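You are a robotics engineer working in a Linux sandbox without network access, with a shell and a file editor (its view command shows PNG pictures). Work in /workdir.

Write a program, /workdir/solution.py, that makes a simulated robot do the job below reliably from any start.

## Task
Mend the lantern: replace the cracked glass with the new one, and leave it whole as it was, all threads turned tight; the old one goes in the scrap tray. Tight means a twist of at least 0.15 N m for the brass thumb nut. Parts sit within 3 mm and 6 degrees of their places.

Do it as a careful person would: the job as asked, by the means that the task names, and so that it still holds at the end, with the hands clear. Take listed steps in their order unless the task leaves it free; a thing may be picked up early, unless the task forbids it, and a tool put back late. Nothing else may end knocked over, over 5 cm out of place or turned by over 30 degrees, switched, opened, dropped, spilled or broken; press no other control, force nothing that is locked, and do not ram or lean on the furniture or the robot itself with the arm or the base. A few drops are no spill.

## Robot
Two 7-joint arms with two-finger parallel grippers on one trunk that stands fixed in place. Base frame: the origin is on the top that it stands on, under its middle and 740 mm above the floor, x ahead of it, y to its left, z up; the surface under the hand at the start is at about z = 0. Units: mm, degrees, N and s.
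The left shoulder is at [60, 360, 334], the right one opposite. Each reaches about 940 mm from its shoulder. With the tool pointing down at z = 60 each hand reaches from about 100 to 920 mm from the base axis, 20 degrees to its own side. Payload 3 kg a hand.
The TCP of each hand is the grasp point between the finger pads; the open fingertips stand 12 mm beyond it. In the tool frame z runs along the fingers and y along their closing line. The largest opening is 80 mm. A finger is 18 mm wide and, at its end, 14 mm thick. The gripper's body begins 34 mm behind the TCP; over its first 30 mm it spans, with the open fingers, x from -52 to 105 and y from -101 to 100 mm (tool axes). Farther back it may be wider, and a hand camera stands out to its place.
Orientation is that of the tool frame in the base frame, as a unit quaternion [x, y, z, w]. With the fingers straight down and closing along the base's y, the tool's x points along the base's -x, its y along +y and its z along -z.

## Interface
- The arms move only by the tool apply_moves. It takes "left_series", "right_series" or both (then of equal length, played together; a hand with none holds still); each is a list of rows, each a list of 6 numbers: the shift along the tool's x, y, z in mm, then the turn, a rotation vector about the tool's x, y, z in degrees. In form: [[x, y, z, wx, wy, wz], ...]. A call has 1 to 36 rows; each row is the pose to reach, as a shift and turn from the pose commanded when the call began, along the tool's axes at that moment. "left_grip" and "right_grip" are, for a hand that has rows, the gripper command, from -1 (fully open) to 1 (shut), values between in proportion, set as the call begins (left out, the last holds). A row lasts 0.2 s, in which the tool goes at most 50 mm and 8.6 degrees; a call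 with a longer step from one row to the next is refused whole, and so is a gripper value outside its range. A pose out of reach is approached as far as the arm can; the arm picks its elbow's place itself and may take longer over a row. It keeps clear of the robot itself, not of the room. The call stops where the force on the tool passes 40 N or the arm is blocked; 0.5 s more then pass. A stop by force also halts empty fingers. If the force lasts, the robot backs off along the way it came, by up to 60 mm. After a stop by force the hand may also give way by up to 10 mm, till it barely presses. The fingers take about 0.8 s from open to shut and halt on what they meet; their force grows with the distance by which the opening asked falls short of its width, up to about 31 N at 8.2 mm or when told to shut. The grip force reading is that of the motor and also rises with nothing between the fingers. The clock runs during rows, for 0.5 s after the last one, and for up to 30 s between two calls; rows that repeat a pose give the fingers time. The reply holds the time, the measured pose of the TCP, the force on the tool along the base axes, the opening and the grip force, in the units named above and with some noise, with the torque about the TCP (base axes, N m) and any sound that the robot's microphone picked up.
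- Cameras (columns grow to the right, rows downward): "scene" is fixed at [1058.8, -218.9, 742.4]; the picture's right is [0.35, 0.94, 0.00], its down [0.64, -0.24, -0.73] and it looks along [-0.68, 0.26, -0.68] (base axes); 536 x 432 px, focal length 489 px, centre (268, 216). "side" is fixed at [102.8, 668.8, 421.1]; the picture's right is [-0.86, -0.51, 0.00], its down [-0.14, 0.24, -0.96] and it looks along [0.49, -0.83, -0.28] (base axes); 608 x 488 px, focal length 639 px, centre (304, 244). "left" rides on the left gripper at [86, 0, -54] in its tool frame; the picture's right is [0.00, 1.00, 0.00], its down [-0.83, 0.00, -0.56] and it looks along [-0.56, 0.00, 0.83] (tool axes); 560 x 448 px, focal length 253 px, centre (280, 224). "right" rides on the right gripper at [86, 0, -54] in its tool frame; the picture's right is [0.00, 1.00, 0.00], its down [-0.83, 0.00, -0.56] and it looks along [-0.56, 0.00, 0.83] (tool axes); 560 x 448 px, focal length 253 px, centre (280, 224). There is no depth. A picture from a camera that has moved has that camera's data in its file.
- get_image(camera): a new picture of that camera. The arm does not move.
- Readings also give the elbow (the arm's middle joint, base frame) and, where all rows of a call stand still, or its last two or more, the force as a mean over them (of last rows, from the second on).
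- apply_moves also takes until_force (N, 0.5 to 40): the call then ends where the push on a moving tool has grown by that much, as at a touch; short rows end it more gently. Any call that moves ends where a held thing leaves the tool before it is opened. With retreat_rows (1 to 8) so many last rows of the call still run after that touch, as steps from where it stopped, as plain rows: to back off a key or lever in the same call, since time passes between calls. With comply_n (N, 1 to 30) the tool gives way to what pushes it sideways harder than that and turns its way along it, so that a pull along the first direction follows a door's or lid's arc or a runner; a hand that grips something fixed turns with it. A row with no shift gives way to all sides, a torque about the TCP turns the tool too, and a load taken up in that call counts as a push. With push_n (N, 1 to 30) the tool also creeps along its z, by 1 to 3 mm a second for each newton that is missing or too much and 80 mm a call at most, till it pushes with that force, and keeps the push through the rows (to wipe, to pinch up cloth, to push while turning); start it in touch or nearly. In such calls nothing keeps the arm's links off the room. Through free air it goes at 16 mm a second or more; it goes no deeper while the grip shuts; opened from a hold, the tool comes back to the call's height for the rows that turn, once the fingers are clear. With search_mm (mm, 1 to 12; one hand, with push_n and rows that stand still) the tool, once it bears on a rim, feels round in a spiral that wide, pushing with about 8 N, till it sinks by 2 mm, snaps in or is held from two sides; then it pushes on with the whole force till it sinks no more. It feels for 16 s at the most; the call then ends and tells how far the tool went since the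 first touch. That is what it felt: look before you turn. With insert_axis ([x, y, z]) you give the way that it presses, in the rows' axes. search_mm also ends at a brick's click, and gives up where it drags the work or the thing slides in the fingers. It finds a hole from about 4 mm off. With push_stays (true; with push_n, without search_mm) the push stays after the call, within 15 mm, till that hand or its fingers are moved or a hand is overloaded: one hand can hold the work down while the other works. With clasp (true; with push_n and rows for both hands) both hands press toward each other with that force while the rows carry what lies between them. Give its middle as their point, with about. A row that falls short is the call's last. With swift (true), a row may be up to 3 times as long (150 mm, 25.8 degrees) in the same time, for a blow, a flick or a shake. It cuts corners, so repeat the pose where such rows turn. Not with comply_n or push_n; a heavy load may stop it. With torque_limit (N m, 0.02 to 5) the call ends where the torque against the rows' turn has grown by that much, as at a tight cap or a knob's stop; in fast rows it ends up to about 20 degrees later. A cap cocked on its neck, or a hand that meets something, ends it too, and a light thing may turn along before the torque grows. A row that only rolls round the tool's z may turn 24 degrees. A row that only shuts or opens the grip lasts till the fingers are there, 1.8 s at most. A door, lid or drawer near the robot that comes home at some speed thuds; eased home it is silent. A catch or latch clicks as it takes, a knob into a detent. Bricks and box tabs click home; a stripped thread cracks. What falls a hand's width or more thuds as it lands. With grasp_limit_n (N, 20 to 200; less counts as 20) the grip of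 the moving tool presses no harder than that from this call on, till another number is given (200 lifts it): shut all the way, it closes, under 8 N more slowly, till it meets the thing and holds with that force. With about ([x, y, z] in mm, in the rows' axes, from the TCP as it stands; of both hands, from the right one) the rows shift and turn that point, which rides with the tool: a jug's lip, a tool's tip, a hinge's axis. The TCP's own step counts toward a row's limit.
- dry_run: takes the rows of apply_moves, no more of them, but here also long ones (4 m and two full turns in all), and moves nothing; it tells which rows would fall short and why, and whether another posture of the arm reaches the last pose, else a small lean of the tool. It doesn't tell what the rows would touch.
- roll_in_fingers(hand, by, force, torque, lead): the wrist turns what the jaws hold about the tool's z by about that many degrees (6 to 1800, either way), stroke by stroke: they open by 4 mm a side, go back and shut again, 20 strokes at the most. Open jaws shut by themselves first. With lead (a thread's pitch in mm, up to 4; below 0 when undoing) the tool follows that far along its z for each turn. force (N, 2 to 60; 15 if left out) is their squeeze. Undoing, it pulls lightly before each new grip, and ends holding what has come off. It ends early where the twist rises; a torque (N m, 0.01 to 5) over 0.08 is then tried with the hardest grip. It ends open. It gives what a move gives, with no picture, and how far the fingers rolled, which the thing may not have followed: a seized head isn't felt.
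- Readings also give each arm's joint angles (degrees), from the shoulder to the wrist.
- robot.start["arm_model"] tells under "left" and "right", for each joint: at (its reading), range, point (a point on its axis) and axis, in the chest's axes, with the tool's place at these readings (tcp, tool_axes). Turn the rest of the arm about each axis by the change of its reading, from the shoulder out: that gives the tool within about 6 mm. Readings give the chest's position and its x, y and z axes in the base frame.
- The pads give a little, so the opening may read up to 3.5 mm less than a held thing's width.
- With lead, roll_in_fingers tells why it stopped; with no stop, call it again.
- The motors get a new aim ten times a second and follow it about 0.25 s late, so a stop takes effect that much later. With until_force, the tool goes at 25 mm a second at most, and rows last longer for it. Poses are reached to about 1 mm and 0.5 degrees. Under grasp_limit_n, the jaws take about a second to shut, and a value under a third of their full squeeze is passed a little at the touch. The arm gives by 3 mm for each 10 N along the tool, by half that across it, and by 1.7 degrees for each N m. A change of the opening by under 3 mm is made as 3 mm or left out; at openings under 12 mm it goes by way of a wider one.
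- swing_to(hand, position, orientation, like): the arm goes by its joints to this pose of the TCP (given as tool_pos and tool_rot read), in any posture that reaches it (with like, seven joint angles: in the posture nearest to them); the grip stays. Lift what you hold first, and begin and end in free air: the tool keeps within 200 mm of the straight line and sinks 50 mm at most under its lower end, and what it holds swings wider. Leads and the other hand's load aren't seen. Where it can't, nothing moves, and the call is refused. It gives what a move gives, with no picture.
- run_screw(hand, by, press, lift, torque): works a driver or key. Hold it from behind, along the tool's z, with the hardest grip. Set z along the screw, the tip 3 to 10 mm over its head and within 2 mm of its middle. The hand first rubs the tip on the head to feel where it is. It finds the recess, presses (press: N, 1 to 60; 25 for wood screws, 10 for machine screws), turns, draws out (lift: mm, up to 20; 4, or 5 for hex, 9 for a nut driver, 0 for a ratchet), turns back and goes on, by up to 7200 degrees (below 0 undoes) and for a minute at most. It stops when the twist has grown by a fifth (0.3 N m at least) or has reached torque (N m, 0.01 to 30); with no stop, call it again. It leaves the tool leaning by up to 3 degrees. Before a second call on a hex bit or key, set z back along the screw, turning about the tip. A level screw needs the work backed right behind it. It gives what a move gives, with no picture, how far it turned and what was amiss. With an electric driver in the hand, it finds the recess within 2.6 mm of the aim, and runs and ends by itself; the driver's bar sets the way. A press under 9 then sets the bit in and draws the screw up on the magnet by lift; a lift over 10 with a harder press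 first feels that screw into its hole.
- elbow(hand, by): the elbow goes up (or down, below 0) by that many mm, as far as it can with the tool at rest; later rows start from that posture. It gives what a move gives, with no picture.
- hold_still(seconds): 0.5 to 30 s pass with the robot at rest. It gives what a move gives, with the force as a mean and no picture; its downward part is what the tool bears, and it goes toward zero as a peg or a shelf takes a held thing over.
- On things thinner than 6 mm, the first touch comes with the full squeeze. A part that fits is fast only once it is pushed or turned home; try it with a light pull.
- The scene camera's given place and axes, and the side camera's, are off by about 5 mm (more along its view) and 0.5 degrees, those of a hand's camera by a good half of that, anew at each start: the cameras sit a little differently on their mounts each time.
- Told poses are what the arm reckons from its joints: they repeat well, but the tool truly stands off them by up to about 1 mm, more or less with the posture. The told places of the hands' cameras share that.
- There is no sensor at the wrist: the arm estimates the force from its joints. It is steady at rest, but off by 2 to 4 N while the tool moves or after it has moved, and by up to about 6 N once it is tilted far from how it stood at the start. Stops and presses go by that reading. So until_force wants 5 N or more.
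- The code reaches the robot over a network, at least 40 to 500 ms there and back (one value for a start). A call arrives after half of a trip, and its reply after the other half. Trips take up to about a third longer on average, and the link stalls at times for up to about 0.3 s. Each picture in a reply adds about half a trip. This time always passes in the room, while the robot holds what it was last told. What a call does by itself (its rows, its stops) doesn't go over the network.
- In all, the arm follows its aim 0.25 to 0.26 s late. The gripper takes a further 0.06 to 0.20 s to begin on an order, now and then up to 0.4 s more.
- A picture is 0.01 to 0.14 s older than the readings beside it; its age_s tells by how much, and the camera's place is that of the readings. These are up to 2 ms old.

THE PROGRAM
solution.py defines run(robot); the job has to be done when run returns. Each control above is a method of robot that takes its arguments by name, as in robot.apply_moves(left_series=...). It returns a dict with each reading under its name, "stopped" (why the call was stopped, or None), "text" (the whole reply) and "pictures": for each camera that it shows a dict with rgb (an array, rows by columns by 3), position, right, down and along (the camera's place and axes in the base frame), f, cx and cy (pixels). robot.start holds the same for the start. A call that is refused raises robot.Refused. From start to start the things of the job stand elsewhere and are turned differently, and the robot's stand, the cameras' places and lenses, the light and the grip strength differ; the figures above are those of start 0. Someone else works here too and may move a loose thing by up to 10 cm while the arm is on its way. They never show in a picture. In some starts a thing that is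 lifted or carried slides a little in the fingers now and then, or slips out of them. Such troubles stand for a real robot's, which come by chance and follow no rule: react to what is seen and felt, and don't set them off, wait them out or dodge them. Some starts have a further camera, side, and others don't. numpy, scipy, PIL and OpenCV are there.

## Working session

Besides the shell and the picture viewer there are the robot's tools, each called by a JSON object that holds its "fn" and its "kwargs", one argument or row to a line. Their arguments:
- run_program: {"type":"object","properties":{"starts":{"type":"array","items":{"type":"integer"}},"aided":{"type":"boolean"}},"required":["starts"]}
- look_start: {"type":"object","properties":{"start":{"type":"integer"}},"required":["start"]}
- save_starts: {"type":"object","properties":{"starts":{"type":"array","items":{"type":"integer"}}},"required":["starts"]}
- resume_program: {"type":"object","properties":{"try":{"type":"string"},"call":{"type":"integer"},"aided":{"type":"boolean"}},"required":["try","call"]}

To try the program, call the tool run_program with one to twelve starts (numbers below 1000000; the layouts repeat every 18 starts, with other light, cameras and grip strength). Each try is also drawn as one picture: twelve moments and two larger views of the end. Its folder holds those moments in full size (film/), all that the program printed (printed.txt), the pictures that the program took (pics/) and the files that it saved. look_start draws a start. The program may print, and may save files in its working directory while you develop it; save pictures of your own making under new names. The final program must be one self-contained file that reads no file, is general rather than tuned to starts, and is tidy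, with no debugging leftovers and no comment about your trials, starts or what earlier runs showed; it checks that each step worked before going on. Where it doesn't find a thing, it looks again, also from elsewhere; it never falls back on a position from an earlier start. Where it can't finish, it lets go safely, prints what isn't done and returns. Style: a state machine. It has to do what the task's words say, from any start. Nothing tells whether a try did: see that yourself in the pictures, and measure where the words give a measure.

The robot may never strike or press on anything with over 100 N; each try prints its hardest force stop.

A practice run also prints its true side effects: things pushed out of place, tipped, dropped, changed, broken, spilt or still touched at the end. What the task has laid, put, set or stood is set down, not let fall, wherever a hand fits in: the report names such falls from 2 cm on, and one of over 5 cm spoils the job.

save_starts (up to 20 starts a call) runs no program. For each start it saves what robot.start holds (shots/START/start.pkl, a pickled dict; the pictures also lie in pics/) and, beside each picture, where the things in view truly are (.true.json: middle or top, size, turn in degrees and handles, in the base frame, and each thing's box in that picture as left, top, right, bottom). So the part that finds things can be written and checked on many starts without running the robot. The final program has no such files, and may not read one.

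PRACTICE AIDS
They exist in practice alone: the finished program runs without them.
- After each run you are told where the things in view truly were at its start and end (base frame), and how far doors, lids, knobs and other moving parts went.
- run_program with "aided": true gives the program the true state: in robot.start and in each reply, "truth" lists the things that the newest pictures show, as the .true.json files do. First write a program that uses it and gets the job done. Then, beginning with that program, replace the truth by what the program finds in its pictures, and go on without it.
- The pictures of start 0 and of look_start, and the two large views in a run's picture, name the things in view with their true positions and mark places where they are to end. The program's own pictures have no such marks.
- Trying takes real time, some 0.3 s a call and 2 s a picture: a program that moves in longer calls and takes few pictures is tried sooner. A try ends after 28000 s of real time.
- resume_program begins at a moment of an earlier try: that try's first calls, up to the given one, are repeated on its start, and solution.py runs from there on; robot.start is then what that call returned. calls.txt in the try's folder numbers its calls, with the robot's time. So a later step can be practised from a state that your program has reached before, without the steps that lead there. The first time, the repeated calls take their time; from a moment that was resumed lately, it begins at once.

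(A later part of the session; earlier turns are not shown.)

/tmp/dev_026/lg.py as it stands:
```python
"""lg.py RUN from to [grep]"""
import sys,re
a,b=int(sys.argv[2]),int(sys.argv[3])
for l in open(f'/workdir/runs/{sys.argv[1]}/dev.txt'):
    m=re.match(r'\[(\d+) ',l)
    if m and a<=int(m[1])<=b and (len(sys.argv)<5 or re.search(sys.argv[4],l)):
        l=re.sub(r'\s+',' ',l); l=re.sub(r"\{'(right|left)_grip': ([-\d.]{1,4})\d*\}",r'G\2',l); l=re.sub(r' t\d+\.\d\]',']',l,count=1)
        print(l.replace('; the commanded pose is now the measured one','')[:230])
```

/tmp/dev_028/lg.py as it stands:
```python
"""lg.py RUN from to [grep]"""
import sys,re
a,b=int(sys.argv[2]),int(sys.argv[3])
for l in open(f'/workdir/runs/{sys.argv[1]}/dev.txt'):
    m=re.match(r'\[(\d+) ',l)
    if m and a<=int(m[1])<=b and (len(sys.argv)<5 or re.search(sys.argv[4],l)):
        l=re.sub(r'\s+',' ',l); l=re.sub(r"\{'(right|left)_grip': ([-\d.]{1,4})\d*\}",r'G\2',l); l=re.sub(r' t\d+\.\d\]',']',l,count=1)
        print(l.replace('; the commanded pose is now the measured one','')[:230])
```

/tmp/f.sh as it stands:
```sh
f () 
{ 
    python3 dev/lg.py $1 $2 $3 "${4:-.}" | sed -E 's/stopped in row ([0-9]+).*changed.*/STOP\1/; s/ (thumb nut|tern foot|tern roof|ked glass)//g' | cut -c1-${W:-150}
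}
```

```bash
cd /workdir; sed -n 330,620p dev/p5_job.py; cat dev/p9_dev.py
```

```text
    def put_aside(self, part):
        """Stands the load on a free spot: one that the other arm can work at too, if that has to take it on."""
        arm = self.holder(part)
        arms = self.arms if arm is not self.main or (part is self.old and not arm.serves(self.tray.place)) else [arm]
        blocks = self.blocks() + [post(self.tray.place, 55.0, TRAY_FLOOR + GLASS_H)]
        for_roof = self.free_spots(self.roof, arms, blocks)[:1] if self.roof.where is Where.LANTERN else []

        def clear(hand, poses):
            return [pose for pose in poses if hand.spans(pose) and hand.spans(pose.backed(80), 15.0) and lift_needed(
                np.r_[hand.discs(pose, part.opening), hand.discs(pose.backed(80), part.opening)], blocks, 20.0) < 0]
        choices = []
        spots = self.free_spots(part, arms, blocks + [post(spot, ROOF_R + 10, 5.0) for spot in for_roof])
        for place in spots[self.troubles[State.PUT_ASIDE, part]:]:
            facing = self.holding_at(arm, place, 0.0).shifted(-place)
            poses = [Pose.upright(place, yaw) * facing for yaw in self.yaws_at(arm, place)]
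            upright = [Pose.downward(place + part.grip * UP, pose.yaw) for pose in poses]
            if all(len(clear(hand, upright)) > 2 for hand in arms):
                choices += [[pose.raised(25.0), pose, pose.backed(80)] for pose in clear(arm, poses)[:9:4]]
            if len(choices) > 20:
                break
        self.set_down(arm, at_height((self.go(arm, choices)[1] * part.held).place, 0), Where.TABLE)

    def scrap(self, part):
        arm = self.holder(part)
        for _ in range(3):
            place = at_height(self.tray.place, TRAY_FLOOR)
            poses = [self.holding_at(arm, place, yaw) for yaw in self.yaws_at(arm, place)]
            self.go(arm, self.clear_choices(arm, poses, arm.WIDE, TRAY_H + 15, self.blocks()))
            if not self.find_tray([self.view(arm.side)], place, 130.0):
                raise OutOfSight("the tray is not where it was")
            if length(self.tray.place[:2] - place[:2]) < 15:
                return self.set_down(arm, at_height(self.tray.place, TRAY_FLOOR), Where.TRAY)
        raise Trouble("the tray does not stay put")

    # ------------------------------------------------------------------ fitting parts into the lantern

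    def check_load(self, arm, view):
        self.measure_load(arm, view)
        if arm.load.askew:
            raise Trouble(f"the {arm.load.name} has slid in the fingers")

    def seat(self, arm, yaw, over, tolerance):
        """Lowers the load onto its seat from a height over it; where it catches on a rim, feels for the way in."""
        part = arm.load
        place = self.lantern(part.seat)
        arm.settle(self.holding_at(arm, place + over * UP, yaw))
        if self.lower(arm, place[2]) > tolerance:
            arm.play([arm.aim] * 2, push_n=6.0, search_mm=3.5)
        self.measure_load(arm, self.view(arm.side))
        carried = arm.pose * part.held
        if abs(self.underside(arm) - place[2]) > tolerance or length(carried.place - place) > 5.0 or carried.tilt > 5.0:
            part.askew = True
            arm.feel(place[2] + over - self.underside(arm), 4.0, 12.0)
            raise Trouble(f"the {part.name} does not go into its place")
        self.let_go(arm, Where.LANTERN)

    def seat_glass(self, part):
        arm, over = self.main, CANDLE_TOP + 18 - FOOT_H
        poses = [self.holding_at(arm, self.lantern(part.seat), yaw) for yaw in self.between_rods(arm)]
        yaw = self.go(arm, [[pose.raised(over), pose.raised(-spare)] for spare in (10, 0) for pose in poses])[0].yaw
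        view = self.view(arm.side)
        self.check_load(arm, view)
        if self.measure_lantern(view) > 6.0:
            raise Trouble("the lantern has moved")
        self.seat(arm, yaw, over, 3.0)

    def seat_roof(self, part):
        arm, over = self.main, ROD_TOP + 8 - COLLAR_TOP
        poses = [self.seat_of(part).turned(end * UP) * part.held.inverse() for end in (0, 180)]
        pose = self.go(arm, [[pose.raised(over + 15), pose] for pose in poses])[0]
        end = 180.0 * (abs(wrap((pose * part.held).yaw - self.lantern.yaw)) > 90)
        collar = ROD_OFFSET * abs(heading(pose.yaw) @ heading(self.lantern.yaw))
        if self.try_go(arm, [[pose.shifted((ahead - collar) * heading(pose.yaw) + 10 * UP)] for ahead in (84, 72)]):
            if self.measure_lantern(self.view(arm.side)) > 6.0:
                raise Trouble("the lantern has moved")
            self.go(arm, [[pose]])
        self.check_load(arm, self.view(arm.side))
        self.seat(arm, (self.seat_of(part).turned(end * UP) * part.held.inverse()).yaw, over, 2.5)

    # ------------------------------------------------------------------ the nuts

    def over_rod(self, nut, yaw, rise=0.0):
        return Pose.downward(at_height(self.lantern(nut.seat), self.STROKE_HEIGHT + rise), yaw)

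    def go_over_rod(self, nut, rise, opening=None):
        """Takes the hand over a nut's rod, and gives the least and greatest yaw that it can roll to there.

        The camera stays on the outside: so the hand's body passes beside the chimney's ring.
        """
        arm, middle = self.main, float(bearing(self.lantern.place - self.lantern(nut.seat)))
        yaws = [yaw for yaw in middle + np.arange(-self.STROKE, self.STROKE + 1, 5) if arm.spans(self.over_rod(nut, yaw))]
        ranges = [(low, high) for low in yaws[::2] for high in yaws[::-2] if high - low >= 25]
        ranges.sort(key=lambda ends: ends[0] - ends[1])
        choices = [[self.over_rod(nut, *stop) for stop in ((low, rise), (low, 0), ((low + high) / 2, 0), (high, 0), (high, rise))]
                   for low, high in ranges]
        return ranges[choices.index(self.go(arm, choices, opening))]

    def roll_and_view(self, yaw):
        arm = self.main
        arm.play(arm.rolled(yaw) + arm.rolled(yaw)[-1:])
        return self.view(arm.side)

    def centre_on(self, nut, yaw):
        """Measures a nut on its rod while the open hand rolls to a yaw."""
        first = self.view(self.main.side)
        if abs(self.turn_about(nut, first)) > 8.0:
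            raise Trouble("the lantern has turned")
        result = fit([first, self.roll_and_view(yaw)], NUT, self.pose_of(nut), UPRIGHT, 6.0)
        if not result.good:
            raise Trouble("the nut is not on its rod")
        nut.seat[2] = np.clip(result.pose.place[2], NUT_SEAT, THREAD_TOP)
        shift = at_height(result.pose.place - self.lantern(nut.seat), 0)
        self.lantern = self.lantern.shifted(shift)
        if length(shift) > 5.0:
            raise Trouble("the lantern has moved")

    def reach_round(self, nut, tighten):
        """Brings the open fingers down round a nut; gives the yaws at which strokes begin and end."""
        arm = self.main
        low, high = self.go_over_rod(nut, 60.0, self.STROKE_OPENING + 6)
        if self.measure_lantern(self.view(arm.side)) > 5.0:
            low, high = self.go_over_rod(nut, 60.0)
        begin, end = (high, low) if tighten else (low, high)
        arm.settle(self.over_rod(nut, end, 25.0))
        self.centre_on(nut, begin)
        arm.settle(self.over_rod(nut, begin, 14.0))
        if arm.feel(-14.0, 3.0, 7.0):
            raise Trouble("the hand met something on its way down to the nut")
        return begin, end

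    def pinch(self, nut, poses=()):
        """Shuts the fingers on a nut, and goes on through the poses."""
        arm = self.main
        arm.play([arm.aim] + list(poses), 0.0)
        if not nut.fits(arm.opening):
            raise Trouble("the fingers missed the nut")

    def roll_back(self, begin):
        arm = self.main
        arm.play([arm.aim] + arm.rolled(begin), self.STROKE_OPENING)

    def regrip(self, nut, begin):
        """Opens, rolls back, and centres the hand on the nut again."""
        arm = self.main
        arm.grip(self.STROKE_OPENING)
        self.centre_on(nut, begin)
        arm.settle(self.over_rod(nut, begin))

    def comes_off(self):
        """Pulls lightly at the nut in the fingers: they rise only with a nut that is free."""
        arm, start = self.main, self.main.aim
        height = arm.pose.place[2]
        arm.move(start.raised(2.5))
        if arm.pose.place[2] - height > 1.4:
            return True
        arm.move(start)
        return False

    def loosen(self, nut, begin, end):
        """The first strokes, made slowly: quick ones would take the whole lantern along."""
        arm = self.main
        for _ in range(int(60 / abs(end - begin)) + 1):
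            self.pinch(nut)
            arm.play(arm.rolled(end, 3.5))
            along = self.turn_about(nut, self.view(arm.side))
            if along > 8.0:
                arm.play(arm.rolled(end - along, 3.5))
                self.turn_about(nut, self.view(arm.side))
                raise Trouble("the lantern turns along with the nut")
            self.roll_back(begin)

    def unscrew(self, nut):
        arm = self.main
        begin, end = self.reach_round(nut, tighten=False)
        self.loosen(nut, begin, end)
        for _ in range(16):
            self.pinch(nut, arm.rolled(end))
            for _ in range(int(270 / abs(end - begin))):
                self.roll_back(begin)
                self.pinch(nut, arm.rolled(end))
            grip = arm.pose
            if nut.seat[2] > THREAD_TOP - 2.0 and self.comes_off():
                return self.take(arm, nut, self.seat_of(nut).shifted(arm.pose.place - grip.place))
            self.regrip(nut, begin)
        raise Trouble("the nut does not come off")

    def set_nut(self, nut):
        arm = self.main
        nut.seat[2] = THREAD_TOP
        low, high = self.go_over_rod(nut, 60.0)
        if self.measure_lantern(self.view(arm.side)) > 5.0:
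            low, high = self.go_over_rod(nut, 60.0)
        arm.settle(self.holding_at(arm, at_height(self.lantern(nut.seat), ROD_TOP + 20), low))
        views = [self.view(arm.side), self.roll_and_view(high)]
        self.check_load(arm, views[1])
        tip = fit(views, ROD_TIP, Pose.upright(at_height(self.lantern(nut.seat), 0)), STANDING, 4.0)
        if not tip.good:
            raise Trouble("the rod's tip is not to be seen")
        self.lantern = self.lantern.shifted(at_height(tip.pose.place - self.lantern(nut.seat), 0))
        self.seat(arm, high, ROD_TOP + 3 - THREAD_TOP, 2.0)

    def screw_in(self, nut, end):
        """One stroke inward.  Where the twist rises, gives the nut a last turn, lets go, and tells the twist it bore.

        The hand backs off a little after a stop, which eases the nut: so the last turn is made without a limit.
        """
        arm = self.main
        self.pinch(nut)
        if not arm.play(arm.rolled(end, 8.0), torque_limit=self.SEATING_TWIST):
            return None
        if wrap(arm.aim.yaw - end) < self.LAST_TURN:
            return 0.0
        arm.play(arm.rolled(arm.aim.yaw - self.LAST_TURN, 2.5))
        twist = arm.reading("wrist_torque")[2]
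        arm.grip(self.STROKE_OPENING)
        return twist - arm.reading("wrist_torque")[2]

    def tighten(self, nut):
        arm = self.main
        begin, end = self.reach_round(nut, tighten=True)
        twists = [0.0]
        for _ in range(int(1500 / abs(end - begin))):
            twist = self.screw_in(nut, end)
            for _ in range(int(270 / abs(end - begin)) if nut.seat[2] > NUT_SEAT + 1.5 else 0):
                if twist is None:
                    self.roll_back(begin)
                    twist = self.screw_in(nut, end)
            twists.append(twist or 0.0)
            firm = twists[-1] >= self.TIGHT_TWIST or min(twists[-2:]) >= 0.75 * self.TIGHT_TWIST
            if not firm or nut.seat[2] >= NUT_SEAT + 1.0:
                self.regrip(nut, begin)
            if firm and nut.seat[2] < NUT_SEAT + 1.0:
                nut.seat[2], nut.tight = NUT_SEAT, True
                self.turn_about(nut, self.view(arm.side))
                arm.move(arm.aim.raised(70.0), 12.0)
                return
        raise Trouble("the nut does not get tight")

    # ------------------------------------------------------------------ ending

    def inspect(self, _):
        """Takes the hand up and away, and sees that the lantern is whole."""
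        views = self.overview(self.main, self.lantern.place)
        if not views or not self.refit_lantern(views, 130.0):
            raise Trouble("the lantern does not look whole")
        self.inspected = True

    def recover(self):
        """Takes stock after a trouble, and lifts the hands out of it: aslant, where the other arm is in the way."""
        for part in self.parts:
            if part.where is Where.ASTRAY:
                part.lose(part.middle(part.pose))
        for arm in self.arms:
            if arm.parked:
                continue
            try:
                arm.aim = arm.pose
                if not arm.load and arm.opening < 70:
                    arm.grip(arm.opening + 10)
                rise = float(np.clip(self.lift_for(arm, arm.aim), 10.0, 150.0))
                goal, away = (arm.aim.raised if arm.load else arm.aim.backed)(rise), self.other(arm).polar(arm.aim.place)[1]
                goals = [goal.shifted(by * heading(away)) for by in (0, 40, 80)]
                arm.feel_to(next((goal for goal in goals if arm.reaches(line(arm.aim, goal, 200.0))), goal), 5.0, 15.0)
            except Trouble as trouble:
                print(f"RECOVER: {trouble}")

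    def give_up(self):
        """Sets down what the hands hold, on a free spot or else where they are, and tells what is not done."""
        for arm in self.arms:
            try:
                if arm.load:
                    self.put_aside(arm.load)
            except Trouble:
                self.recover()
            try:
                if arm.load:
                    self.lower(arm, 0.0)
                    self.let_go(arm, Where.ASTRAY)
                if not arm.parked:
                    arm.feel(100.0, 5.0, 15.0)
            except Trouble as trouble:
                print(f"GIVE UP: {trouble}")
        left = [f"the {part.name} is not {'tight' if part in self.nuts else 'in its place'}" for part in self.parts_left()]
        print("Not done: " + ("; ".join(left) or "the last look at the lantern") + ".")


def run(robot):
    Job(robot).run()


# ===== development wrapper (never part of the final program)
import pickle, time as _time, traceback
np.set_printoptions(precision=1, suppress=True, linewidth=250)
_LOG = open('dev.txt', 'w'); _J = [None]; _N = [0]; _VIEWS = []
def log(*a):
    j = _J[0]; print(f"[{_N[0]} t{j.readings['time_s'] if j else 0}]", *a, file=_LOG, flush=True)
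def truth(*names):
    t = _J[0].readings.get('truth') or []
    return ' | '.join(f"{x['name'][-9:]} {x.get('centre')} y{x.get('yaw')} t{x.get('tilt')}" for x in t if any(n in x['name'] for n in names))
class _R:
    def __init__(s, r): s.r = r; s.start = r.start; s.Refused = r.Refused; s.dry = s.drops = 0; s.rng = np.random.default_rng(int(r.start['pictures']['scene']['rgb'].sum()) if 'scene' in r.start.get('pictures', {}) else 1)
    def dropping(s, k):
        j = _J[0]; h = 'left' if 'left_series' in k else 'right'; arm = [a for a in j.arms if a.side == h][0]; rows = k[h+'_series']
        if not arm.load or len(k) > 1 or len(rows) < 5 or s.drops >= MAXDROPS or not re.search(DROPWHAT, arm.load.name): return None
        if s.rng.random() > (DROP / 3 if arm.load.name == 'nut' else DROP) or j.lantern.place[1] > 200: return None
        n = int(s.rng.integers(1, len(rows))); s.drops += 1
        s.r.apply_moves(**{h+'_series': rows[:n]}); s.r.apply_moves(**{h+'_series': [[0.0]*6]*3, h+'_grip': 1 - (arm.load.span + 9) / 40})
        s.r.apply_moves(**{h+'_series': [[0.0]*6]*3 + [[0, 0, -25.0, 0, 0, 0]]})
        r = s.r.apply_moves(**{h+'_series': [[0.0]*6], h+'_grip': 1.0}); _N[0] += 3
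        log('PRINT INJECTED DROP', arm.load.name, r[h+'_tool_pos']); r['stopped'] = 'the held thing left the tool'; return r
    def __getattr__(s, name):
        def f(**k):
            if name == 'dry_run': s.dry += 1
            try: r = s.dropping(k) if name == 'apply_moves' and DROP else None; r = r or getattr(s.r, name)(**k)
            except s.r.Refused as e:
                _N[0] += 1; log('REFUSED', name, e); raise
            _N[0] += 1
            if name == 'dry_run': s.text = r['text']
            if name == 'get_image' and 'truth' in r: _J[0].readings['truth'] = r['truth']
            if name in ('apply_moves', 'swing_to'):
                h = k.get('hand') or ('left' if 'left_series' in k else 'right')
                P = Pose(r[h+'_tool_pos'], Rotation.from_quat(r[h+'_tool_rot']).as_matrix())
                o = {a: b for a, b in k.items() if 'series' not in a and name != 'swing_to'}
                log('   ', h[0], len(k.get(h+'_series', [])), o or '', P.place, f"y{P.yaw:.1f} tilt{180-P.tilt:.1f} F{r[h+'_contact_force']} Tz{r[h+'_wrist_torque'][2]} w{r[h+'_grip_width']} g{r[h+'_grasp_force']}", r['stopped'] or '', [l for l in r['text'].split('\n') if 'sound' in l.lower() or 'heard' in l.lower() or 'out of reach' in l] or '')
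            return r
        return f
_fit = fit
def best_fit(views, shape, poses, freedom, reach=8.0):
    R = [_fit(views, shape, p, freedom, reach) for p in poses]; k = max(range(len(R)), key=lambda i: (R[i].good, R[i].support))
    log('  best_fit', k, 'of', len(R)); return fit(views, shape, poses[k], freedom, reach)
def fit(views, shape, pose, freedom, reach=8.0, camera=None):
    r = _fit(views, shape, pose, freedom, reach, camera)
    name = [k for k, v in globals().items() if v is shape and k.isupper()] or ['LANTERN']
    log('  fit', name[0], [getattr(v, 'n', -1) for v in views], r.pose.place, f"y{r.pose.yaw:.1f} t{r.pose.tilt:.1f} d{r.pose.place-pose.place} s{r.support:.2f}", 'ok' if r.good else 'BAD', camera.mount if camera else '',
        truth({'NUT': 'nut', 'NUT_UNDERSIDE': 'nut', 'ROOF': 'roof', 'ROOF_RIM': 'roof', 'GLASS': 'glass', 'LANTERN': 'foot', 'ROD_TIP': 'foot'}.get(name[0], '?')))
    return r
_reaches = Arm.reaches
def reaches(self, poses):
    n = _reaches(self, poses)
    if n < len(poses):
        m = re.search(r'\(row \d+: (.*?);', self.robot.text); p = poses[n]
        log('   dry', self.side[0], f"{n}/{len(poses)} at {p.place.round()} y{wrap(p.yaw):.0f} roll{self.roll(p):.0f} to {poses[-1].place.round()} y{wrap(poses[-1].yaw):.0f}", m and m[1].replace('the arm would meet', ''))
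    return n
Arm.reaches = reaches
_guesses = Workplace.guesses
def guesses(self, part, views, *a, **k):
    r = _guesses(self, part, views, *a, **k)
    log('  guesses', part.name, [v.n for v in views], [f"{part.middle(p)} t{p.tilt:.0f} s{v:.2f}" for p, v in r], truth(part.name.split()[-1])); return r
Workplace.guesses = guesses
_note = Workplace.note
def note(self, part, pose):
    _note(self, part, pose); log('PRINT noted', part.name, part.where.name, part.middle(part.pose), f'tilt {part.pose.tilt:.0f} axis {bearing(part.pose.axes[:, 2]):.0f}', truth(part.name.split()[-1]))
Workplace.note = note
_view = Workplace.view
def view(self, name):
    v = _view(self, name); v.n = len(_VIEWS)
    _VIEWS.append(dict(n=v.n, call=_N[0], cam=name, jpg=cv2.imencode('.png', v.rgb.astype('u1'))[1], told=(v.told.place, v.told.axes), f=v.focal, c=v.centre, mount=v.camera.mount.copy(), wood=v.camera.wood, limbs=v.limbs,
                       tool=v.tool and (v.tool.place, v.tool.axes), opening=v.opening, load=v.load, truth=self.readings.get('truth'), state=getattr(self, 'now', None)))
    return v
Workplace.view = view
_next = Job.next_state
def next_state(self):
    s, p = _next(self); self.now = (s.name, p and p.name)
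    log('STATE', s.name, p and p.name, 'dry', self.robot.dry, f'real {_time.time()-self.t0:.0f} cpu {_time.process_time():.0f}')
    snap = {k: v for k, v in self.__dict__.items() if k not in ('robot', 'readings')}
    try:
        for a in self.arms: a.robot = a.readings = None
        _SNAPS[_N[0]] = _dump(snap)
    finally:
        for a in self.arms: a.robot, a.readings = self.robot, self.readings
    if STOP_AT and s.name == STOP_AT: return State.DONE, None
    return s, p
Job.next_state = next_state
_SNAPS = {}
_screw = Job.screw_in
def screw_in(self, *a):
    t = _screw(self, *a)
    if t is not None: log('TWIST', round(float(t), 2))
    return t
Job.screw_in = screw_in
def _dump(o):
    import io
    class P(pickle.Pickler):
        def persistent_id(s, x):
            for k, v in globals().items():
                if v is x and (isinstance(x, (type, Shape, Body)) or callable(x)) and getattr(x, '__module__', __name__) == __name__ and not k.startswith('_'): return k
    b = io.BytesIO(); P(b).dump(o); return b.getvalue()
def _load(b):
    import io
    class U(pickle.Unpickler):
        def persistent_load(s, k): return globals()[k]
    return U(io.BytesIO(b)).load()
_print = print
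def print(*a, **k):
    if 'file' not in k: log('PRINT', *a)
    _print(*a, **k)
def run(robot):
    r = _R(robot)
    if RESUME:
        _N[0] = RESUME[0]; j = Job.__new__(Job); j.__dict__.update(_load(RESUME[1]))
        j.robot, j.readings = r, dict(robot.start)
        for a in j.arms: a.robot, a.readings = r, j.readings
    else: j = Job(r)
    j.t0 = _time.time(); _J[0] = j
    try:
        if 'experiment' in globals(): experiment(j)
        else: j.run()
    except Exception:
        log(traceback.format_exc()); _print(traceback.format_exc()[-600:])
    finally:
        pickle.dump(_VIEWS, open('views.pkl', 'wb')); pickle.dump(_SNAPS, open('snaps.pkl', 'wb'))
```

```bash
cd /workdir; rm -rf /tmp/dev_029; cp -r dev /tmp/dev_029; cat dev/f.sh dev/sh.py dev/sn.py dev/mp.py dev/x5.py dev/faces.py dev/nn.py; ls runs | tail -15; python3 dev/sh.py 029 | cut -c1-600
```

```text
f () { python3 /workdir/dev/lg.py $1 $2 $3 "${4:-.}" | sed -E 's/stopped in row ([0-9]+).*changed.*/STOP\1/; s/ (thumb nut|tern foot|tern roof|ked glass)//g' | cut -c1-${W:-150}; }
"""sh.py RUN [pattern] : condensed log"""
import sys,re,glob
for d in sorted(glob.glob(f'/workdir/runs/{sys.argv[1]}*'),key=lambda d:int(d.split('start')[-1])):
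    L=open(d+'/dev.txt').read().split('\n'); print('==',d.split('/')[-1])
    out=[]
    for l in L:
        m=re.match(r'\[(\d+) t([\d.]+)\] (STATE|PRINT|REFUSED) (.*)',l)
        if m and m[3]=='STATE': out.append(f"{m[4].split(' dry')[0].replace(' None','').lower().replace('cracked glass','old').replace('new glass','new').replace('put_aside','aside').replace('pick_up','pick').replace(' ',':')}@{m[1]}")
        elif m: out.append(f"\n !{m[1]} {re.sub(r'  +',' ',m[4].replace('INJECTED DROP','INJ').replace('the ',''))[:70]} |")
        elif 'Error' in l: out.append('\n   '+l[:200])
    print('  ',' '.join(out),L[-2][:14])
import sys; sys.path.insert(0,"/workdir/dev")
from vw import *
import io
def snap(run,call):
    class U(pickle.Unpickler):
        def persistent_load(s,k): return globals()[k]
    j=Job.__new__(Job); j.__dict__.update(U(io.BytesIO(pickle.load(open(f'/workdir/runs/{run}/snaps.pkl','rb'))[call])).load()); return j
class Stop(Exception): pass
def offline(j):
    """dry runs always succeed; the first move raises Stop(path)"""
    for a in j.arms:
        a.reaches=lambda poses:len(poses)
        def play(poses,*x,a=a,**k): raise Stop(a.side,poses)
        a.play=play; a.park=lambda p,a=a:setattr(a,'parked',p)
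"""top-down map of a snapshot"""
from sn import *
def tomap(j,extra=(),k=0.8,paths=()):
    im=np.full((800,1100,3),255,'u1')
    P=lambda p:(int(550-p[1]*k*0.9),int(650-p[0]*k*0.9)); s=k*0.9
    pl=np.c_[np.argwhere(j.table.wood)*5+j.table.corner][::3]
    for p in pl: cv2.circle(im,P(p),2,(240,225,190),-1)
    for b in j.blocks():
        pts=[b.pose([sx*b.half_x,sy*b.half_y,0])+b.radius*heading(a+b.pose.yaw) for (sx,sy,a0) in ((1,1,0),(-1,1,90),(-1,-1,180),(1,-1,270)) for a in a0+np.arange(0,91,15)]
        cv2.polylines(im,[np.array([P(p) for p in pts])],True,(0,0,0),1)
    for a in j.arms: cv2.circle(im,P(a.aim.place),5,(255,0,0),-1); cv2.line(im,P(a.shoulder),P(a.aim.place),(255,0,0),1); cv2.line(im,P(a.aim.place),P(a.aim([86,0,0])),(0,150,0),2)
    for p,c in extra: cv2.circle(im,P(p),2,c,-1)
    return im

def experiment(j):
    orig, way, st = Job.next_state, Workplace.nut_way_up, dict(n=0, lie=False)
    def ns(self):
        s, p = orig(self); nut = j.nuts[0]
        if s is State.UNSCREW and nut.where is Where.TABLE and st['n'] < 2:
            st['n'] += 1; st['lie'] = st['n'] == 1; log('PRINT LIE flat'); j.visits.clear()
            nut.pose, nut.where = nut.flipped(nut.pose), Where.ASTRAY
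            return orig(self)
        return s, p
    def w(self, arm, nut, views, pose):
        p = way(self, arm, nut, views, pose)
        if st['lie'] and 40 < p.tilt < 140:
            st['lie'] = False; log('PRINT LIE side'); return nut.flipped(p)
        return p
    Job.next_state, Workplace.nut_way_up = ns, w
    j.run()
import sys,re,os; sys.path.insert(0,'/workdir/dev')
from vw import *
def cases(pat):
    out=[]
    for d in sorted(glob.glob(f'/workdir/runs/{pat}*')):
        if not os.path.exists(d+'/views.pkl'): continue
        L=open(d+'/dev.txt').read().split('\n'); V=None
        for i,l in enumerate(L):
            m=re.search(r'^\[(\d+).*noted nut (\w+) \[(.*?)\] tilt (\d+) axis (\S+)(.*)',l)
            if not m: continue
            V=V or views(d.split('/')[-1]); c=np.array([float(x) for x in m[3].split()]); side=40<int(m[4])<140
            F=[x for x in L[i-5:i] if ' fit NUT' in x][-4:]
            ns=sorted({int(n) for x in F for n in re.findall(r'\d+',re.search(r'fit \w+ \[([\d, ]*)\] \[',x)[1])})
            T=[t for t in re.findall(r'\[([-\d., ]+)\] y\S+ t(\d+)',m[6]) if abs(float(t[0].split(',')[0])-c[0])+abs(float(t[0].split(',')[1])-c[1])<25]
            out.append(dict(run=d[-12:].split('/')[-1],call=int(m[1]),c=c,side=side,ax=heading(float(m[5])) if side else UP,views=[mkv(V[n]) for n in ns],true=int(T[0][1]) if T else None))
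    return out
def face_pose(v,c,ax):
    ax=ax*np.sign((v.eye().place-c)@ax); p=Pose.tipped(c,ax).backed(6)
    return max((fit([v],s,p,ANYHOW) for s in (NUT,NUT_UNDERSIDE)),key=lambda r:r.support).pose
if __name__=='__main__':
    rows=[]
    for k in cases(sys.argv[1]):
        for v in k['views'][:2]:
            p=face_pose(v,k['c'],k['ax']); g=grid((0,0),8,0.2)+NUT_H*UP; px=v.project(p(g)).reshape(81,81,2).astype('f4')
            im=cv2.remap(v.rgb,px,None,cv2.INTER_CUBIC).clip(0,255).astype('u1'); im=cv2.resize(im,(130,130))
            cv2.putText(im,f"{k['run'][-1]}:{k['call']} {k['true']}",(2,12),0,.4,(255,255,255),1); rows.append(im)
    mont(rows,'/tmp/o.png',12)
import re,sys,glob
for d in sorted(glob.glob(f'/workdir/runs/{sys.argv[1]}*'),key=lambda d:int(d.split('start')[-1])):
    L=open(d+'/dev.txt').read().split('\n'); print('==',d[-12:])
    for i,l in enumerate(L):
        if 'PRINT' not in l: continue
        m=re.search(r'^\[(\d+).*noted nut (\w+) \[(.*?)\] tilt (\d+) axis (\S+)(.*)',l)
        if m:
            F=[x for x in L[i-5:i] if ' fit NUT' in x][-4:]; c=[float(x) for x in m[3].split()]
            T=[t for t in re.findall(r'\[([-\d., ]+)\] y\S+ t(\d+)',m[6]) if abs(float(t[0].split(',')[0])-c[0])+abs(float(t[0].split(',')[1])-c[1])<25]
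            print(' ',m[1],m[2],c,'tilt',m[4],'ax',m[5],'true',T and T[0][1],[re.search(r'\[([\d, ]*)\] \[',x)[1].count(',')+bool(re.search(r'\[([\d, ]*)\] \[',x)[1]) for x in F[::2]],[re.search(r' s([\d.]+)',x)[1] for x in F])
        else: print(' ',l[:110].replace('PRINT',''))
028_start145
028_start146
028_start147
028_start151
028_start169
028_start187
028_start205
029_start0
029_start1
029_start2
029_start3
029_start4
029_start5
029_start6
029_start7
== 029_start0
   survey@0 unscrew:nut@24 aside:nut@184 unscrew:nut@194 
 !194 LIE flat | pick:nut@194 aside:nut@205 search:nut@214 
 !238 LIE side | 
 !238 noted nut ASTRAY [511.3 96.2 13.7] tilt 87 axis -80 thumb nut [427.0,  | pick:nut@238 aside:nut@250 search:nut@258 
 !276 noted nut TABLE [514.2 102. 6. ] tilt 0 axis 0 thumb nut [427.0, -73.0 | unscrew:nut@276 
 !276 LIE flat | pick:nut@276 aside:nut@286 search:nut@294 
 !318 noted nut ASTRAY [505.6 94.7 12.7] tilt 91 axis 163 thumb nut [427.0,  | pick:nut@318 aside:nut@330 search:nut@339 
 !357 noted nut TABLE [ 580.3 -303. 6. ] tilt 0 axis 0 thumb nut [427.0, -73 | unscrew:nut@357 aside:nut@484 pick:roof@493 aside:roof@505 pick:old@514 scrap:old@527 
 !527 The lantern is mended, and cracked glass is in tray. | [527 t774.8] P
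== 029_start1
   survey@0 unscrew:nut@24 aside:nut@167 unscrew:nut@177 
 !177 LIE flat | pick:nut@177 aside:nut@189 search:nut@198 
 !222 LIE side | 
 !222 noted nut ASTRAY [674.5 -10.7 12.7] tilt 91 axis 129 thumb nut [499.0, | pick:nut@222 aside:nut@232 search:nut@240 
 !258 noted nut TABLE [681.1 -8.2 6. ] tilt 0 axis 0 thumb nut [499.0, -73.0 | unscrew:nut@258 
 !258 LIE flat | pick:nut@258 aside:nut@268 search:nut@276 
 !300 noted nut ASTRAY [680.7 -6.2 13. ] tilt 95 axis 130 thumb nut [499.0,  | pick:nut@300 aside:nut@312 search:nut@320 
 !338 noted nut TABLE [679.4 -10.6 6. ] tilt 0 axis 0 thumb nut [499.0, -73. | unscrew:nut@338 aside:nut@465 
 !467 PUT_ASIDE: nut left fingers | search:nut@470 
 !488 noted nut TABLE [655.7 4.3 6. ] tilt 0 axis 0  | pick:roof@488 aside:roof@502 pick:old@511 scrap:old@524 
 !524 The lantern is mended, and cracked glass is in tray. | [524 t843.8] P
== 029_start2
   survey@0 unscrew:nut@24 aside:nut@155 unscrew:nut@165 
 !165 LIE flat | pick:nut@165 aside:nut@177 
 !177 PUT_ASIDE: right arm finds no way | aside:nut@179 
 !179 PUT_ASIDE: right arm finds no way | aside:nut@181 
 !181 PUT_ASIDE: right arm finds no way | aside:nut@183 
 !183 PUT_ASIDE: right arm finds no way | aside:nut@185 
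 !185 PUT_ASIDE: right arm finds no way | aside:nut@187 
 !187 PUT_ASIDE: right arm finds no way | aside:nut@189 
 !189 PUT_ASIDE: right arm finds no way | aside:nut@191 
 !198 Not done: cracked glass is not in its place; new glass is not in its p | [198 t279.0] P
== 029_start3
   survey@0 unscrew:nut@24 aside:nut@152 unscrew:nut@162 
 !162 LIE flat | pick:nut@162 aside:nut@172 search:nut@182 
 !639 LIE side | 
 !639 noted nut ASTRAY [373.6 170.7 12.8] tilt 91 axis -47 thumb nut [533.0, | pick:nut@639 aside:nut@651 search:nut@659 
 !677 noted nut ASTRAY [373.7 172.4 5.7] tilt 180 axis -90 thumb nut [533.0, | pick:nut@677 aside:nut@689 search:nut@698 
 !716 noted nut ASTRAY [393.4 158.1 5.4] tilt 180 axis -90 thumb nut [533.0, | pick:nut@716 aside:nut@724 search:nut@732 
 !756 noted nut ASTRAY [374.1 170.2 13.1] tilt 96 axis -24 thumb nut [533.0, | pick:nut@756 aside:nut@768 search:nut@776 
 !810 noted nut TABLE [372.8 170.3 6. ] tilt 0 axis 0 thumb nut [533.0, -108 | unscrew:nut@810 
 !810 LIE flat | pick:nut@810 aside:nut@822 search:nut@831 
 !871 noted nut ASTRAY [374.5 169.9 13.1] tilt 86 axis -27 thumb nut [533.0, | pick:nut@871 aside:nut@880 search:nut@888 
 !922 noted nut ASTRAY [365.9 164. 5.9] tilt 180 axis -90 thumb nut [533.0,  | pick:nut@922 aside:nut@934 search:nut@943 
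 !983 noted nut ASTRAY [373.4 167.5 13.6] tilt 85 axis -21 thumb nut [533.0, | pick:nut@983 aside:nut@993 search:nut@1001 
 !1019 noted nut TABLE [371.7 169.9 6. ] tilt 0 axis 0 thumb nut [533.0, -108 | unscrew:nut@1019 aside:nut@1141 pick:roof@1150 aside:roof@1164 pick:old@1173 scrap:old@1187 
 !1187 The lantern is mended, and cracked glass is in tray. | [1187 t1228.7]
== 029_start4
   survey@0 unscrew:nut@24 aside:nut@152 unscrew:nut@162 
 !162 LIE flat | pick:nut@162 aside:nut@174 search:nut@183 
 !223 LIE side | 
 !223 noted nut ASTRAY [335. 204.3 13.1] tilt 88 axis -178 thumb nut [532.0, | pick:nut@223 aside:nut@235 search:nut@243 
 !277 noted nut ASTRAY [336.9 203.9 5.4] tilt 180 axis -90 thumb nut [532.0, | pick:nut@277 aside:nut@293 search:nut@302 
 !326 noted nut ASTRAY [589. 97.3 13. ] tilt 94 axis -59 thumb nut [532.0, - | pick:nut@326 aside:nut@338 search:nut@347 
 !365 noted nut TABLE [585.1 98.9 6. ] tilt 0 axis 0 thumb nut [532.0, -107. | unscrew:nut@365 
 !365 LIE flat | pick:nut@365 aside:nut@377 search:nut@385 
 !413 noted nut ASTRAY [333.7 203.3 12.6] tilt 90 axis 2 thumb nut [532.0, - | pick:nut@413 aside:nut@425 search:nut@434 
 !452 noted nut TABLE [585.7 99.3 6. ] tilt 0 axis 0 thumb nut [532.0, -107. | unscrew:nut@452 aside:nut@576 pick:roof@586 aside:roof@600 pick:old@609 scrap:old@622 
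 !622 The lantern is mended, and cracked glass is in tray. | [622 t882.7] P
== 029_start5
   survey@0 unscrew:nut@24 aside:nut@182 unscrew:nut@191 
 !191 LIE flat | pick:nut@191 aside:nut@201 search:nut@209 
 !659 LIE side | 
 !659 noted nut ASTRAY [386.8 178.9 12.9] tilt 87 axis 122 thumb nut [427.0, | pick:nut@659 aside:nut@671 search:nut@679 
 !697 noted nut TABLE [392.6 182.2 6. ] tilt 0 axis 0 thumb nut [427.0, -73. | unscrew:nut@697 
 !697 LIE flat | pick:nut@697 aside:nut@707 search:nut@715 
 !739 noted nut ASTRAY [389.2 180.5 13. ] tilt 95 axis -56 thumb nut [427.0, | pick:nut@739 aside:nut@750 search:nut@758 
 !776 noted nut TABLE [389.5 181.4 6. ] tilt 0 axis 0  | unscrew:nut@776 aside:nut@904 pick:roof@913 aside:roof@925 pick:old@934 scrap:old@948 
 !948 The lantern is mended, and cracked glass is in tray. | [948 t1054.8] 
== 029_start6
   survey@0 unscrew:nut@24 aside:nut@165 unscrew:nut@174 
 !174 LIE flat | pick:nut@174 aside:nut@184 search:nut@197 
 !794 LIE side | 
 !794 noted nut ASTRAY [353.5 279.2 12.7] tilt 89 axis 7 thumb nut [498.0, - | pick:nut@794 aside:nut@804 search:nut@819 
 !1096 SEARCH: right arm did not get there: out of reach | search:nut@1099 
 !1125 noted nut TABLE [348.6 279. 6. ] tilt 0 axis 0 thumb nut [498.0, -73.0 | unscrew:nut@1125 
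 !1125 LIE flat | pick:nut@1125 aside:nut@1160 
 !1171 PUT_ASIDE: nut left fingers | search:nut@1174 
 !1192 noted nut TABLE [401.8 251.1 6. ] tilt 0 axis 0  | unscrew:nut@1192 aside:nut@1315 pick:roof@1324 aside:roof@1337 pick:old@1346 scrap:old@1360 
 !1360 The lantern is mended, and cracked glass is in tray. | [1360 t949.2] 
== 029_start7
   survey@0 unscrew:nut@90 aside:nut@228 unscrew:nut@238 
 !238 LIE flat | pick:nut@238 
 !240 PICK_UP: right arm finds no way | search:nut@243 
 !261 noted nut TABLE [199.6 -41.8 6. ] tilt 0 axis 0 thumb nut [200.0, -42. | unscrew:nut@261 
 !261 LIE flat | pick:nut@261 
 !261 PICK_UP: right arm finds no way | search:nut@263 
 !281 noted nut TABLE [199.6 -41.8 6. ] tilt 0 axis 0 thumb nut [200.0, -42. | unscrew:nut@281 
 !407 UNSCREW: right arm did not get there: out of reach | unscrew:nut@411 
 !415 UNSCREW: right arm did not get there: out of reach | unscrew:nut@419 
 !423 UNSCREW: right arm did not get there: out of reach | unscrew:nut@427 
 !431 UNSCREW: right arm did not get there: out of reach | unscrew:nut@435 
 !439 UNSCREW: right arm did not get there: out of reach | unscrew:nut@443 
 !447 UNSCREW: right arm did not get there: out of reach | unscrew:nut@451 
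 !455 UNSCREW: right arm did not get there: out of reach | unscrew:nut@459 
 !460 Not done: cracked glass is not in its place; new glass is not in its p | [460 t381.5] P
```

```bash
cd /workdir; . dev/f.sh; W=200 f 029_start7 281 300; W=200 f 029_start7 395 425
```

```text
[281] guesses nut [44, 45, 46] ['[200.5 -42.4 10.8] t20 s0.91'] [200.0, -42.0, 6.0] y-63.0 t0 | [212.0, 279.0, 137.0] y-134.0 t0 
[281] guesses nut [44, 45, 46] ['[200.6 -42. 6. ] t0 s0.90'] [200.0, -42.0, 6.0] y-63.0 t0 | [212.0, 279.0, 137.0] y-134.0 t0 
[281] fit NUT [44, 45, 46] [199.6 -41.8 -0. ] y0.0 t0.0 d[ 0.3 0.5 -3.3] s0.88 ok [200.0, -42.0, 6.0] y-63.0 t0 | [212.0, 279.0, 137.0] y-134.0 t0 
[281] fit NUT_UNDERSIDE [44, 45, 46] [199.6 -41.8 -0. ] y0.0 t0.0 d[ 0.3 0.5 -3.3] s0.02 BAD [200.0, -42.0, 6.0] y-63.0 t0 | [212.0, 279.0, 137.0] y-134.0 t0 
[281] fit NUT [44, 45, 46] [199.6 -41.8 -0. ] y0.0 t0.0 d[-0.8 0.6 -4.8] s0.88 ok [200.0, -42.0, 6.0] y-63.0 t0 | [212.0, 279.0, 137.0] y-134.0 t0 
[281] fit NUT_UNDERSIDE [44, 45, 46] [199.6 -41.8 -0. ] y0.0 t0.0 d[-0.8 0.6 -4.8] s0.02 BAD [200.0, -42.0, 6.0] y-63.0 t0 | [212.0, 279.0, 137.0] y-134.0 t0 
[281] fit NUT [44, 45, 46] [199.6 -41.8 -0. ] y0.0 t0.0 d[-0.9 0.1 -0. ] s0.88 ok [200.0, -42.0, 6.0] y-63.0 t0 | [212.0, 279.0, 137.0] y-134.0 t0 
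[281] fit NUT_UNDERSIDE [44, 45, 46] [199.6 -41.8 -0. ] y0.0 t0.0 d[-0.9 0.1 -0. ] s0.04 BAD [200.0, -42.0, 6.0] y-63.0 t0 | [212.0, 279.0, 137.0] y-134.0 t0 
[281] fit NUT [44, 45, 46] [199.8 -41.7 -0.1] y0.0 t1.3 d[ 0.2 0.2 -0. ] s0.88 ok [200.0, -42.0, 6.0] y-63.0 t0 | [212.0, 279.0, 137.0] y-134.0 t0 
[281] fit NUT_UNDERSIDE [44, 45, 46] [199.8 -41.6 -0.1] y0.0 t1.4 d[ 0.2 0.2 -0.1] s0.04 BAD [200.0, -42.0, 6.0] y-63.0 t0 | [212.0, 279.0, 137.0] y-134.0 t0 
[281] fit NUT [] [199.6 -41.8 12. ] y-180.0 t180.0 d[0. 0. 0.] s0.00 BAD [200.0, -42.0, 6.0] y-63.0 t0 | [212.0, 279.0, 137.0] y-134.0 t0 
[281] fit NUT_UNDERSIDE [] [199.6 -41.8 12. ] y-180.0 t180.0 d[0. 0. 0.] s0.00 BAD [200.0, -42.0, 6.0] y-63.0 t0 | [212.0, 279.0, 137.0] y-134.0 t0 
[281] PRINT noted nut TABLE [199.6 -41.8 6. ] tilt 0 axis 0 [200.0, -42.0, 6.0] y-63.0 t0 | [212.0, 279.0, 137.0] y-134.0 t0 
[281] STATE UNSCREW nut dry 81 real 381 cpu 10 
[282] dry r 12/21 at [215. 246. 212.] y9 roll66 to [211. 279. 212.] y81 the other arm 
[283] dry r 12/26 at [153. 165. 212.] y13 roll67 to [211. 279. 212.] y81 the other arm 
[284] dry r 18/28 at [208. 209. 212.] y9 roll66 to [211. 279. 212.] y81 the other arm 
[285] dry r 17/28 at [230. 267. 212.] y8 roll67 to [211. 279. 212.] y81 the other arm 
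[286] dry r 11/21 at [218. 214. 212.] y9 roll66 to [211. 279. 212.] y81 the other arm 
[287] dry r 12/21 at [215. 246. 212.] y9 roll67 to [211. 279. 212.] y81 the other arm 
[288] dry r 12/26 at [153. 165. 212.] y14 roll66 to [211. 279. 212.] y81 the other arm 
[289] dry r 12/26 at [153. 165. 212.] y11 roll69 to [211. 279. 212.] y81 the other arm 
[290] dry r 12/21 at [215. 246. 212.] y9 roll66 to [211. 279. 212.] y71 the other arm 
[291] dry r 12/26 at [153. 165. 212.] y13 roll67 to [211. 279. 212.] y71 the other arm 
[292] dry r 18/28 at [208. 209. 212.] y9 roll66 to [211. 279. 212.] y71 the other arm 
[293] dry r 17/28 at [230. 267. 212.] y8 roll67 to [211. 279. 212.] y71 the other arm 
[294] dry r 11/21 at [218. 214. 212.] y9 roll66 to [211. 279. 212.] y71 the other arm 
[295] dry r 12/21 at [215. 246. 212.] y9 roll67 to [211. 279. 212.] y71 the other arm 
[296] dry r 12/26 at [153. 165. 212.] y14 roll66 to [211. 279. 212.] y71 the other arm 
[297] dry r 12/26 at [153. 165. 212.] y11 roll69 to [211. 279. 212.] y71 the other arm 
[298] dry r 11/21 at [218. 214. 212.] y16 roll59 to [211. 279. 212.] y81 the other arm 
[299] dry r 12/26 at [153. 165. 212.] y19 roll61 to [211. 279. 212.] y81 the other arm 
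[300] dry r 17/28 at [205. 176. 212.] y17 roll58 to [211. 279. 212.] y81 the other arm 
[395] dry r 13/26 at [156. 185. 212.] y40 roll41 to [211. 279. 212.] y81 the other arm 
[396] dry r 18/28 at [208. 209. 212.] y44 roll31 to [211. 279. 212.] y81 the other arm 
[397] dry r 13/28 at [246. 227. 212.] y28 roll44 to [211. 279. 212.] y81 the other arm 
[398] dry r 16/26 at [218. 214. 212.] y49 roll26 to [211. 279. 212.] y81 the other arm 
[399] dry r 13/26 at [219. 197. 212.] y26 roll48 to [211. 279. 212.] y81 the other arm 
[400] dry r 14/26 at [162. 205. 212.] y54 roll26 to [211. 279. 212.] y81 the other arm 
[401] dry r 12/26 at [153. 165. 212.] y19 roll61 to [211. 279. 212.] y81 the other arm 
[402] l 2 [336.4 689.2 399.8] y49.8 tilt0.1 F[2.0, 1.0, 0.7] Tz0.2 w80.0 g0.0 
[403] l 0 [501.3 124.3 700.6] y-28.0 tilt0.2 F[0.2, 1.1, 0.9] Tz0.18 w80.0 g0.0 
[405] r 16 G0.05 [211.5 278.9 212.9] y10.9 tilt0.1 F[0.8, -1.0, -0.2] Tz-0.01 w38.2 g0.0 
[406] fit LANTERN [47] [250.7 318.9 0. ] y45.5 t0.0 d[ 1. -0. 0.] s0.91 ok [250.0, 319.0, 71.0] y-134.0 t0 
[407] r 11 [211.3 279.6 196.7] y41.5 tilt0.4 F[1.0, -0.3, -0.5] Tz0.21 w38.2 g0.0 ['right hand out of reach, approached as far as the arm can: row 5 (row 5: the arm would meet the other arm; short by 
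[407] PRINT UNSCREW: the right arm did not get there: out of reach 
[408] r 1 G-0.2 [211.4 279.5 196.7] y41.5 tilt0.4 F[1.0, -0.3, -0.5] Tz0.22 w48.3 g0.1 
[409] dry r 0/1 at [211. 280. 207.] y41 roll35 to [211. 280. 207.] y41 the other arm 
[411] r 9 {'until_force': 15.0} [246.6 260.3 206.6] y41.5 tilt0.4 F[0.1, 0.7, -0.2] Tz0.11 w48.3 g0.1 
[411] STATE UNSCREW nut dry 204 real 443 cpu 13 
[413] r 7 G0.05 [211.8 279.3 211.7] y10.4 tilt0.3 F[1.9, 0.1, -0.7] Tz-0.07 w38.2 g0.1 
[414] fit LANTERN [48] [250.5 318.9 0. ] y45.4 t0.0 d[-0.2 0. 0. ] s0.91 ok [250.0, 319.0, 71.0] y-134.0 t0 
[415] r 11 [212.3 280.3 194.8] y43.5 tilt0.1 F[1.1, -0.6, -0.7] Tz0.04 w38.2 g0.0 ['right hand out of reach, approached as far as the arm can: row 6 (row 6: the arm would meet the other arm; short by 
[415] PRINT UNSCREW: the right arm did not get there: out of reach 
[416] r 1 G-0.2 [212.3 280.3 194.8] y43.5 tilt0.1 F[1.1, -0.5, -0.7] Tz0.06 w48.3 g0.1 
[417] dry r 0/1 at [212. 280. 205.] y44 roll33 to [212. 280. 205.] y44 the other arm 
[419] r 9 {'until_force': 15.0} [247.6 261. 205.3] y43.5 tilt0.1 F[1.9, -0.3, -0.4] Tz0.07 w48.3 g0.2 
[419] STATE UNSCREW nut dry 207 real 449 cpu 13 
[421] r 8 G0.05 [211.9 278.9 212.2] y10.4 tilt0.1 F[2.6, -0.6, 0.4] Tz0.0 w38.2 g0.1 
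[422] fit LANTERN [49] [250.4 318.9 0. ] y45.5 t0.0 d[-0. 0. 0.] s0.91 ok [250.0, 319.0, 71.0] y-134.0 t0 
[423] r 11 [211.5 279.4 195.3] y42.3 tilt0.3 F[2.2, -0.1, 0.9] Tz0.14 w38.2 g0.1 ['right hand out of reach, approached as far as the arm can: row 5 (row 5: the arm would meet the other arm; short by 2
[423] PRINT UNSCREW: the right arm did not get there: out of reach 
[424] r 1 G-0.2 [211.6 279.4 195.3] y42.3 tilt0.3 F[2.2, -0.1, 0.9] Tz0.13 w48.3 g0.0 
[425] dry r 0/1 at [211. 279. 205.] y42 roll34 to [211. 279. 205.] y42 the other arm 
```

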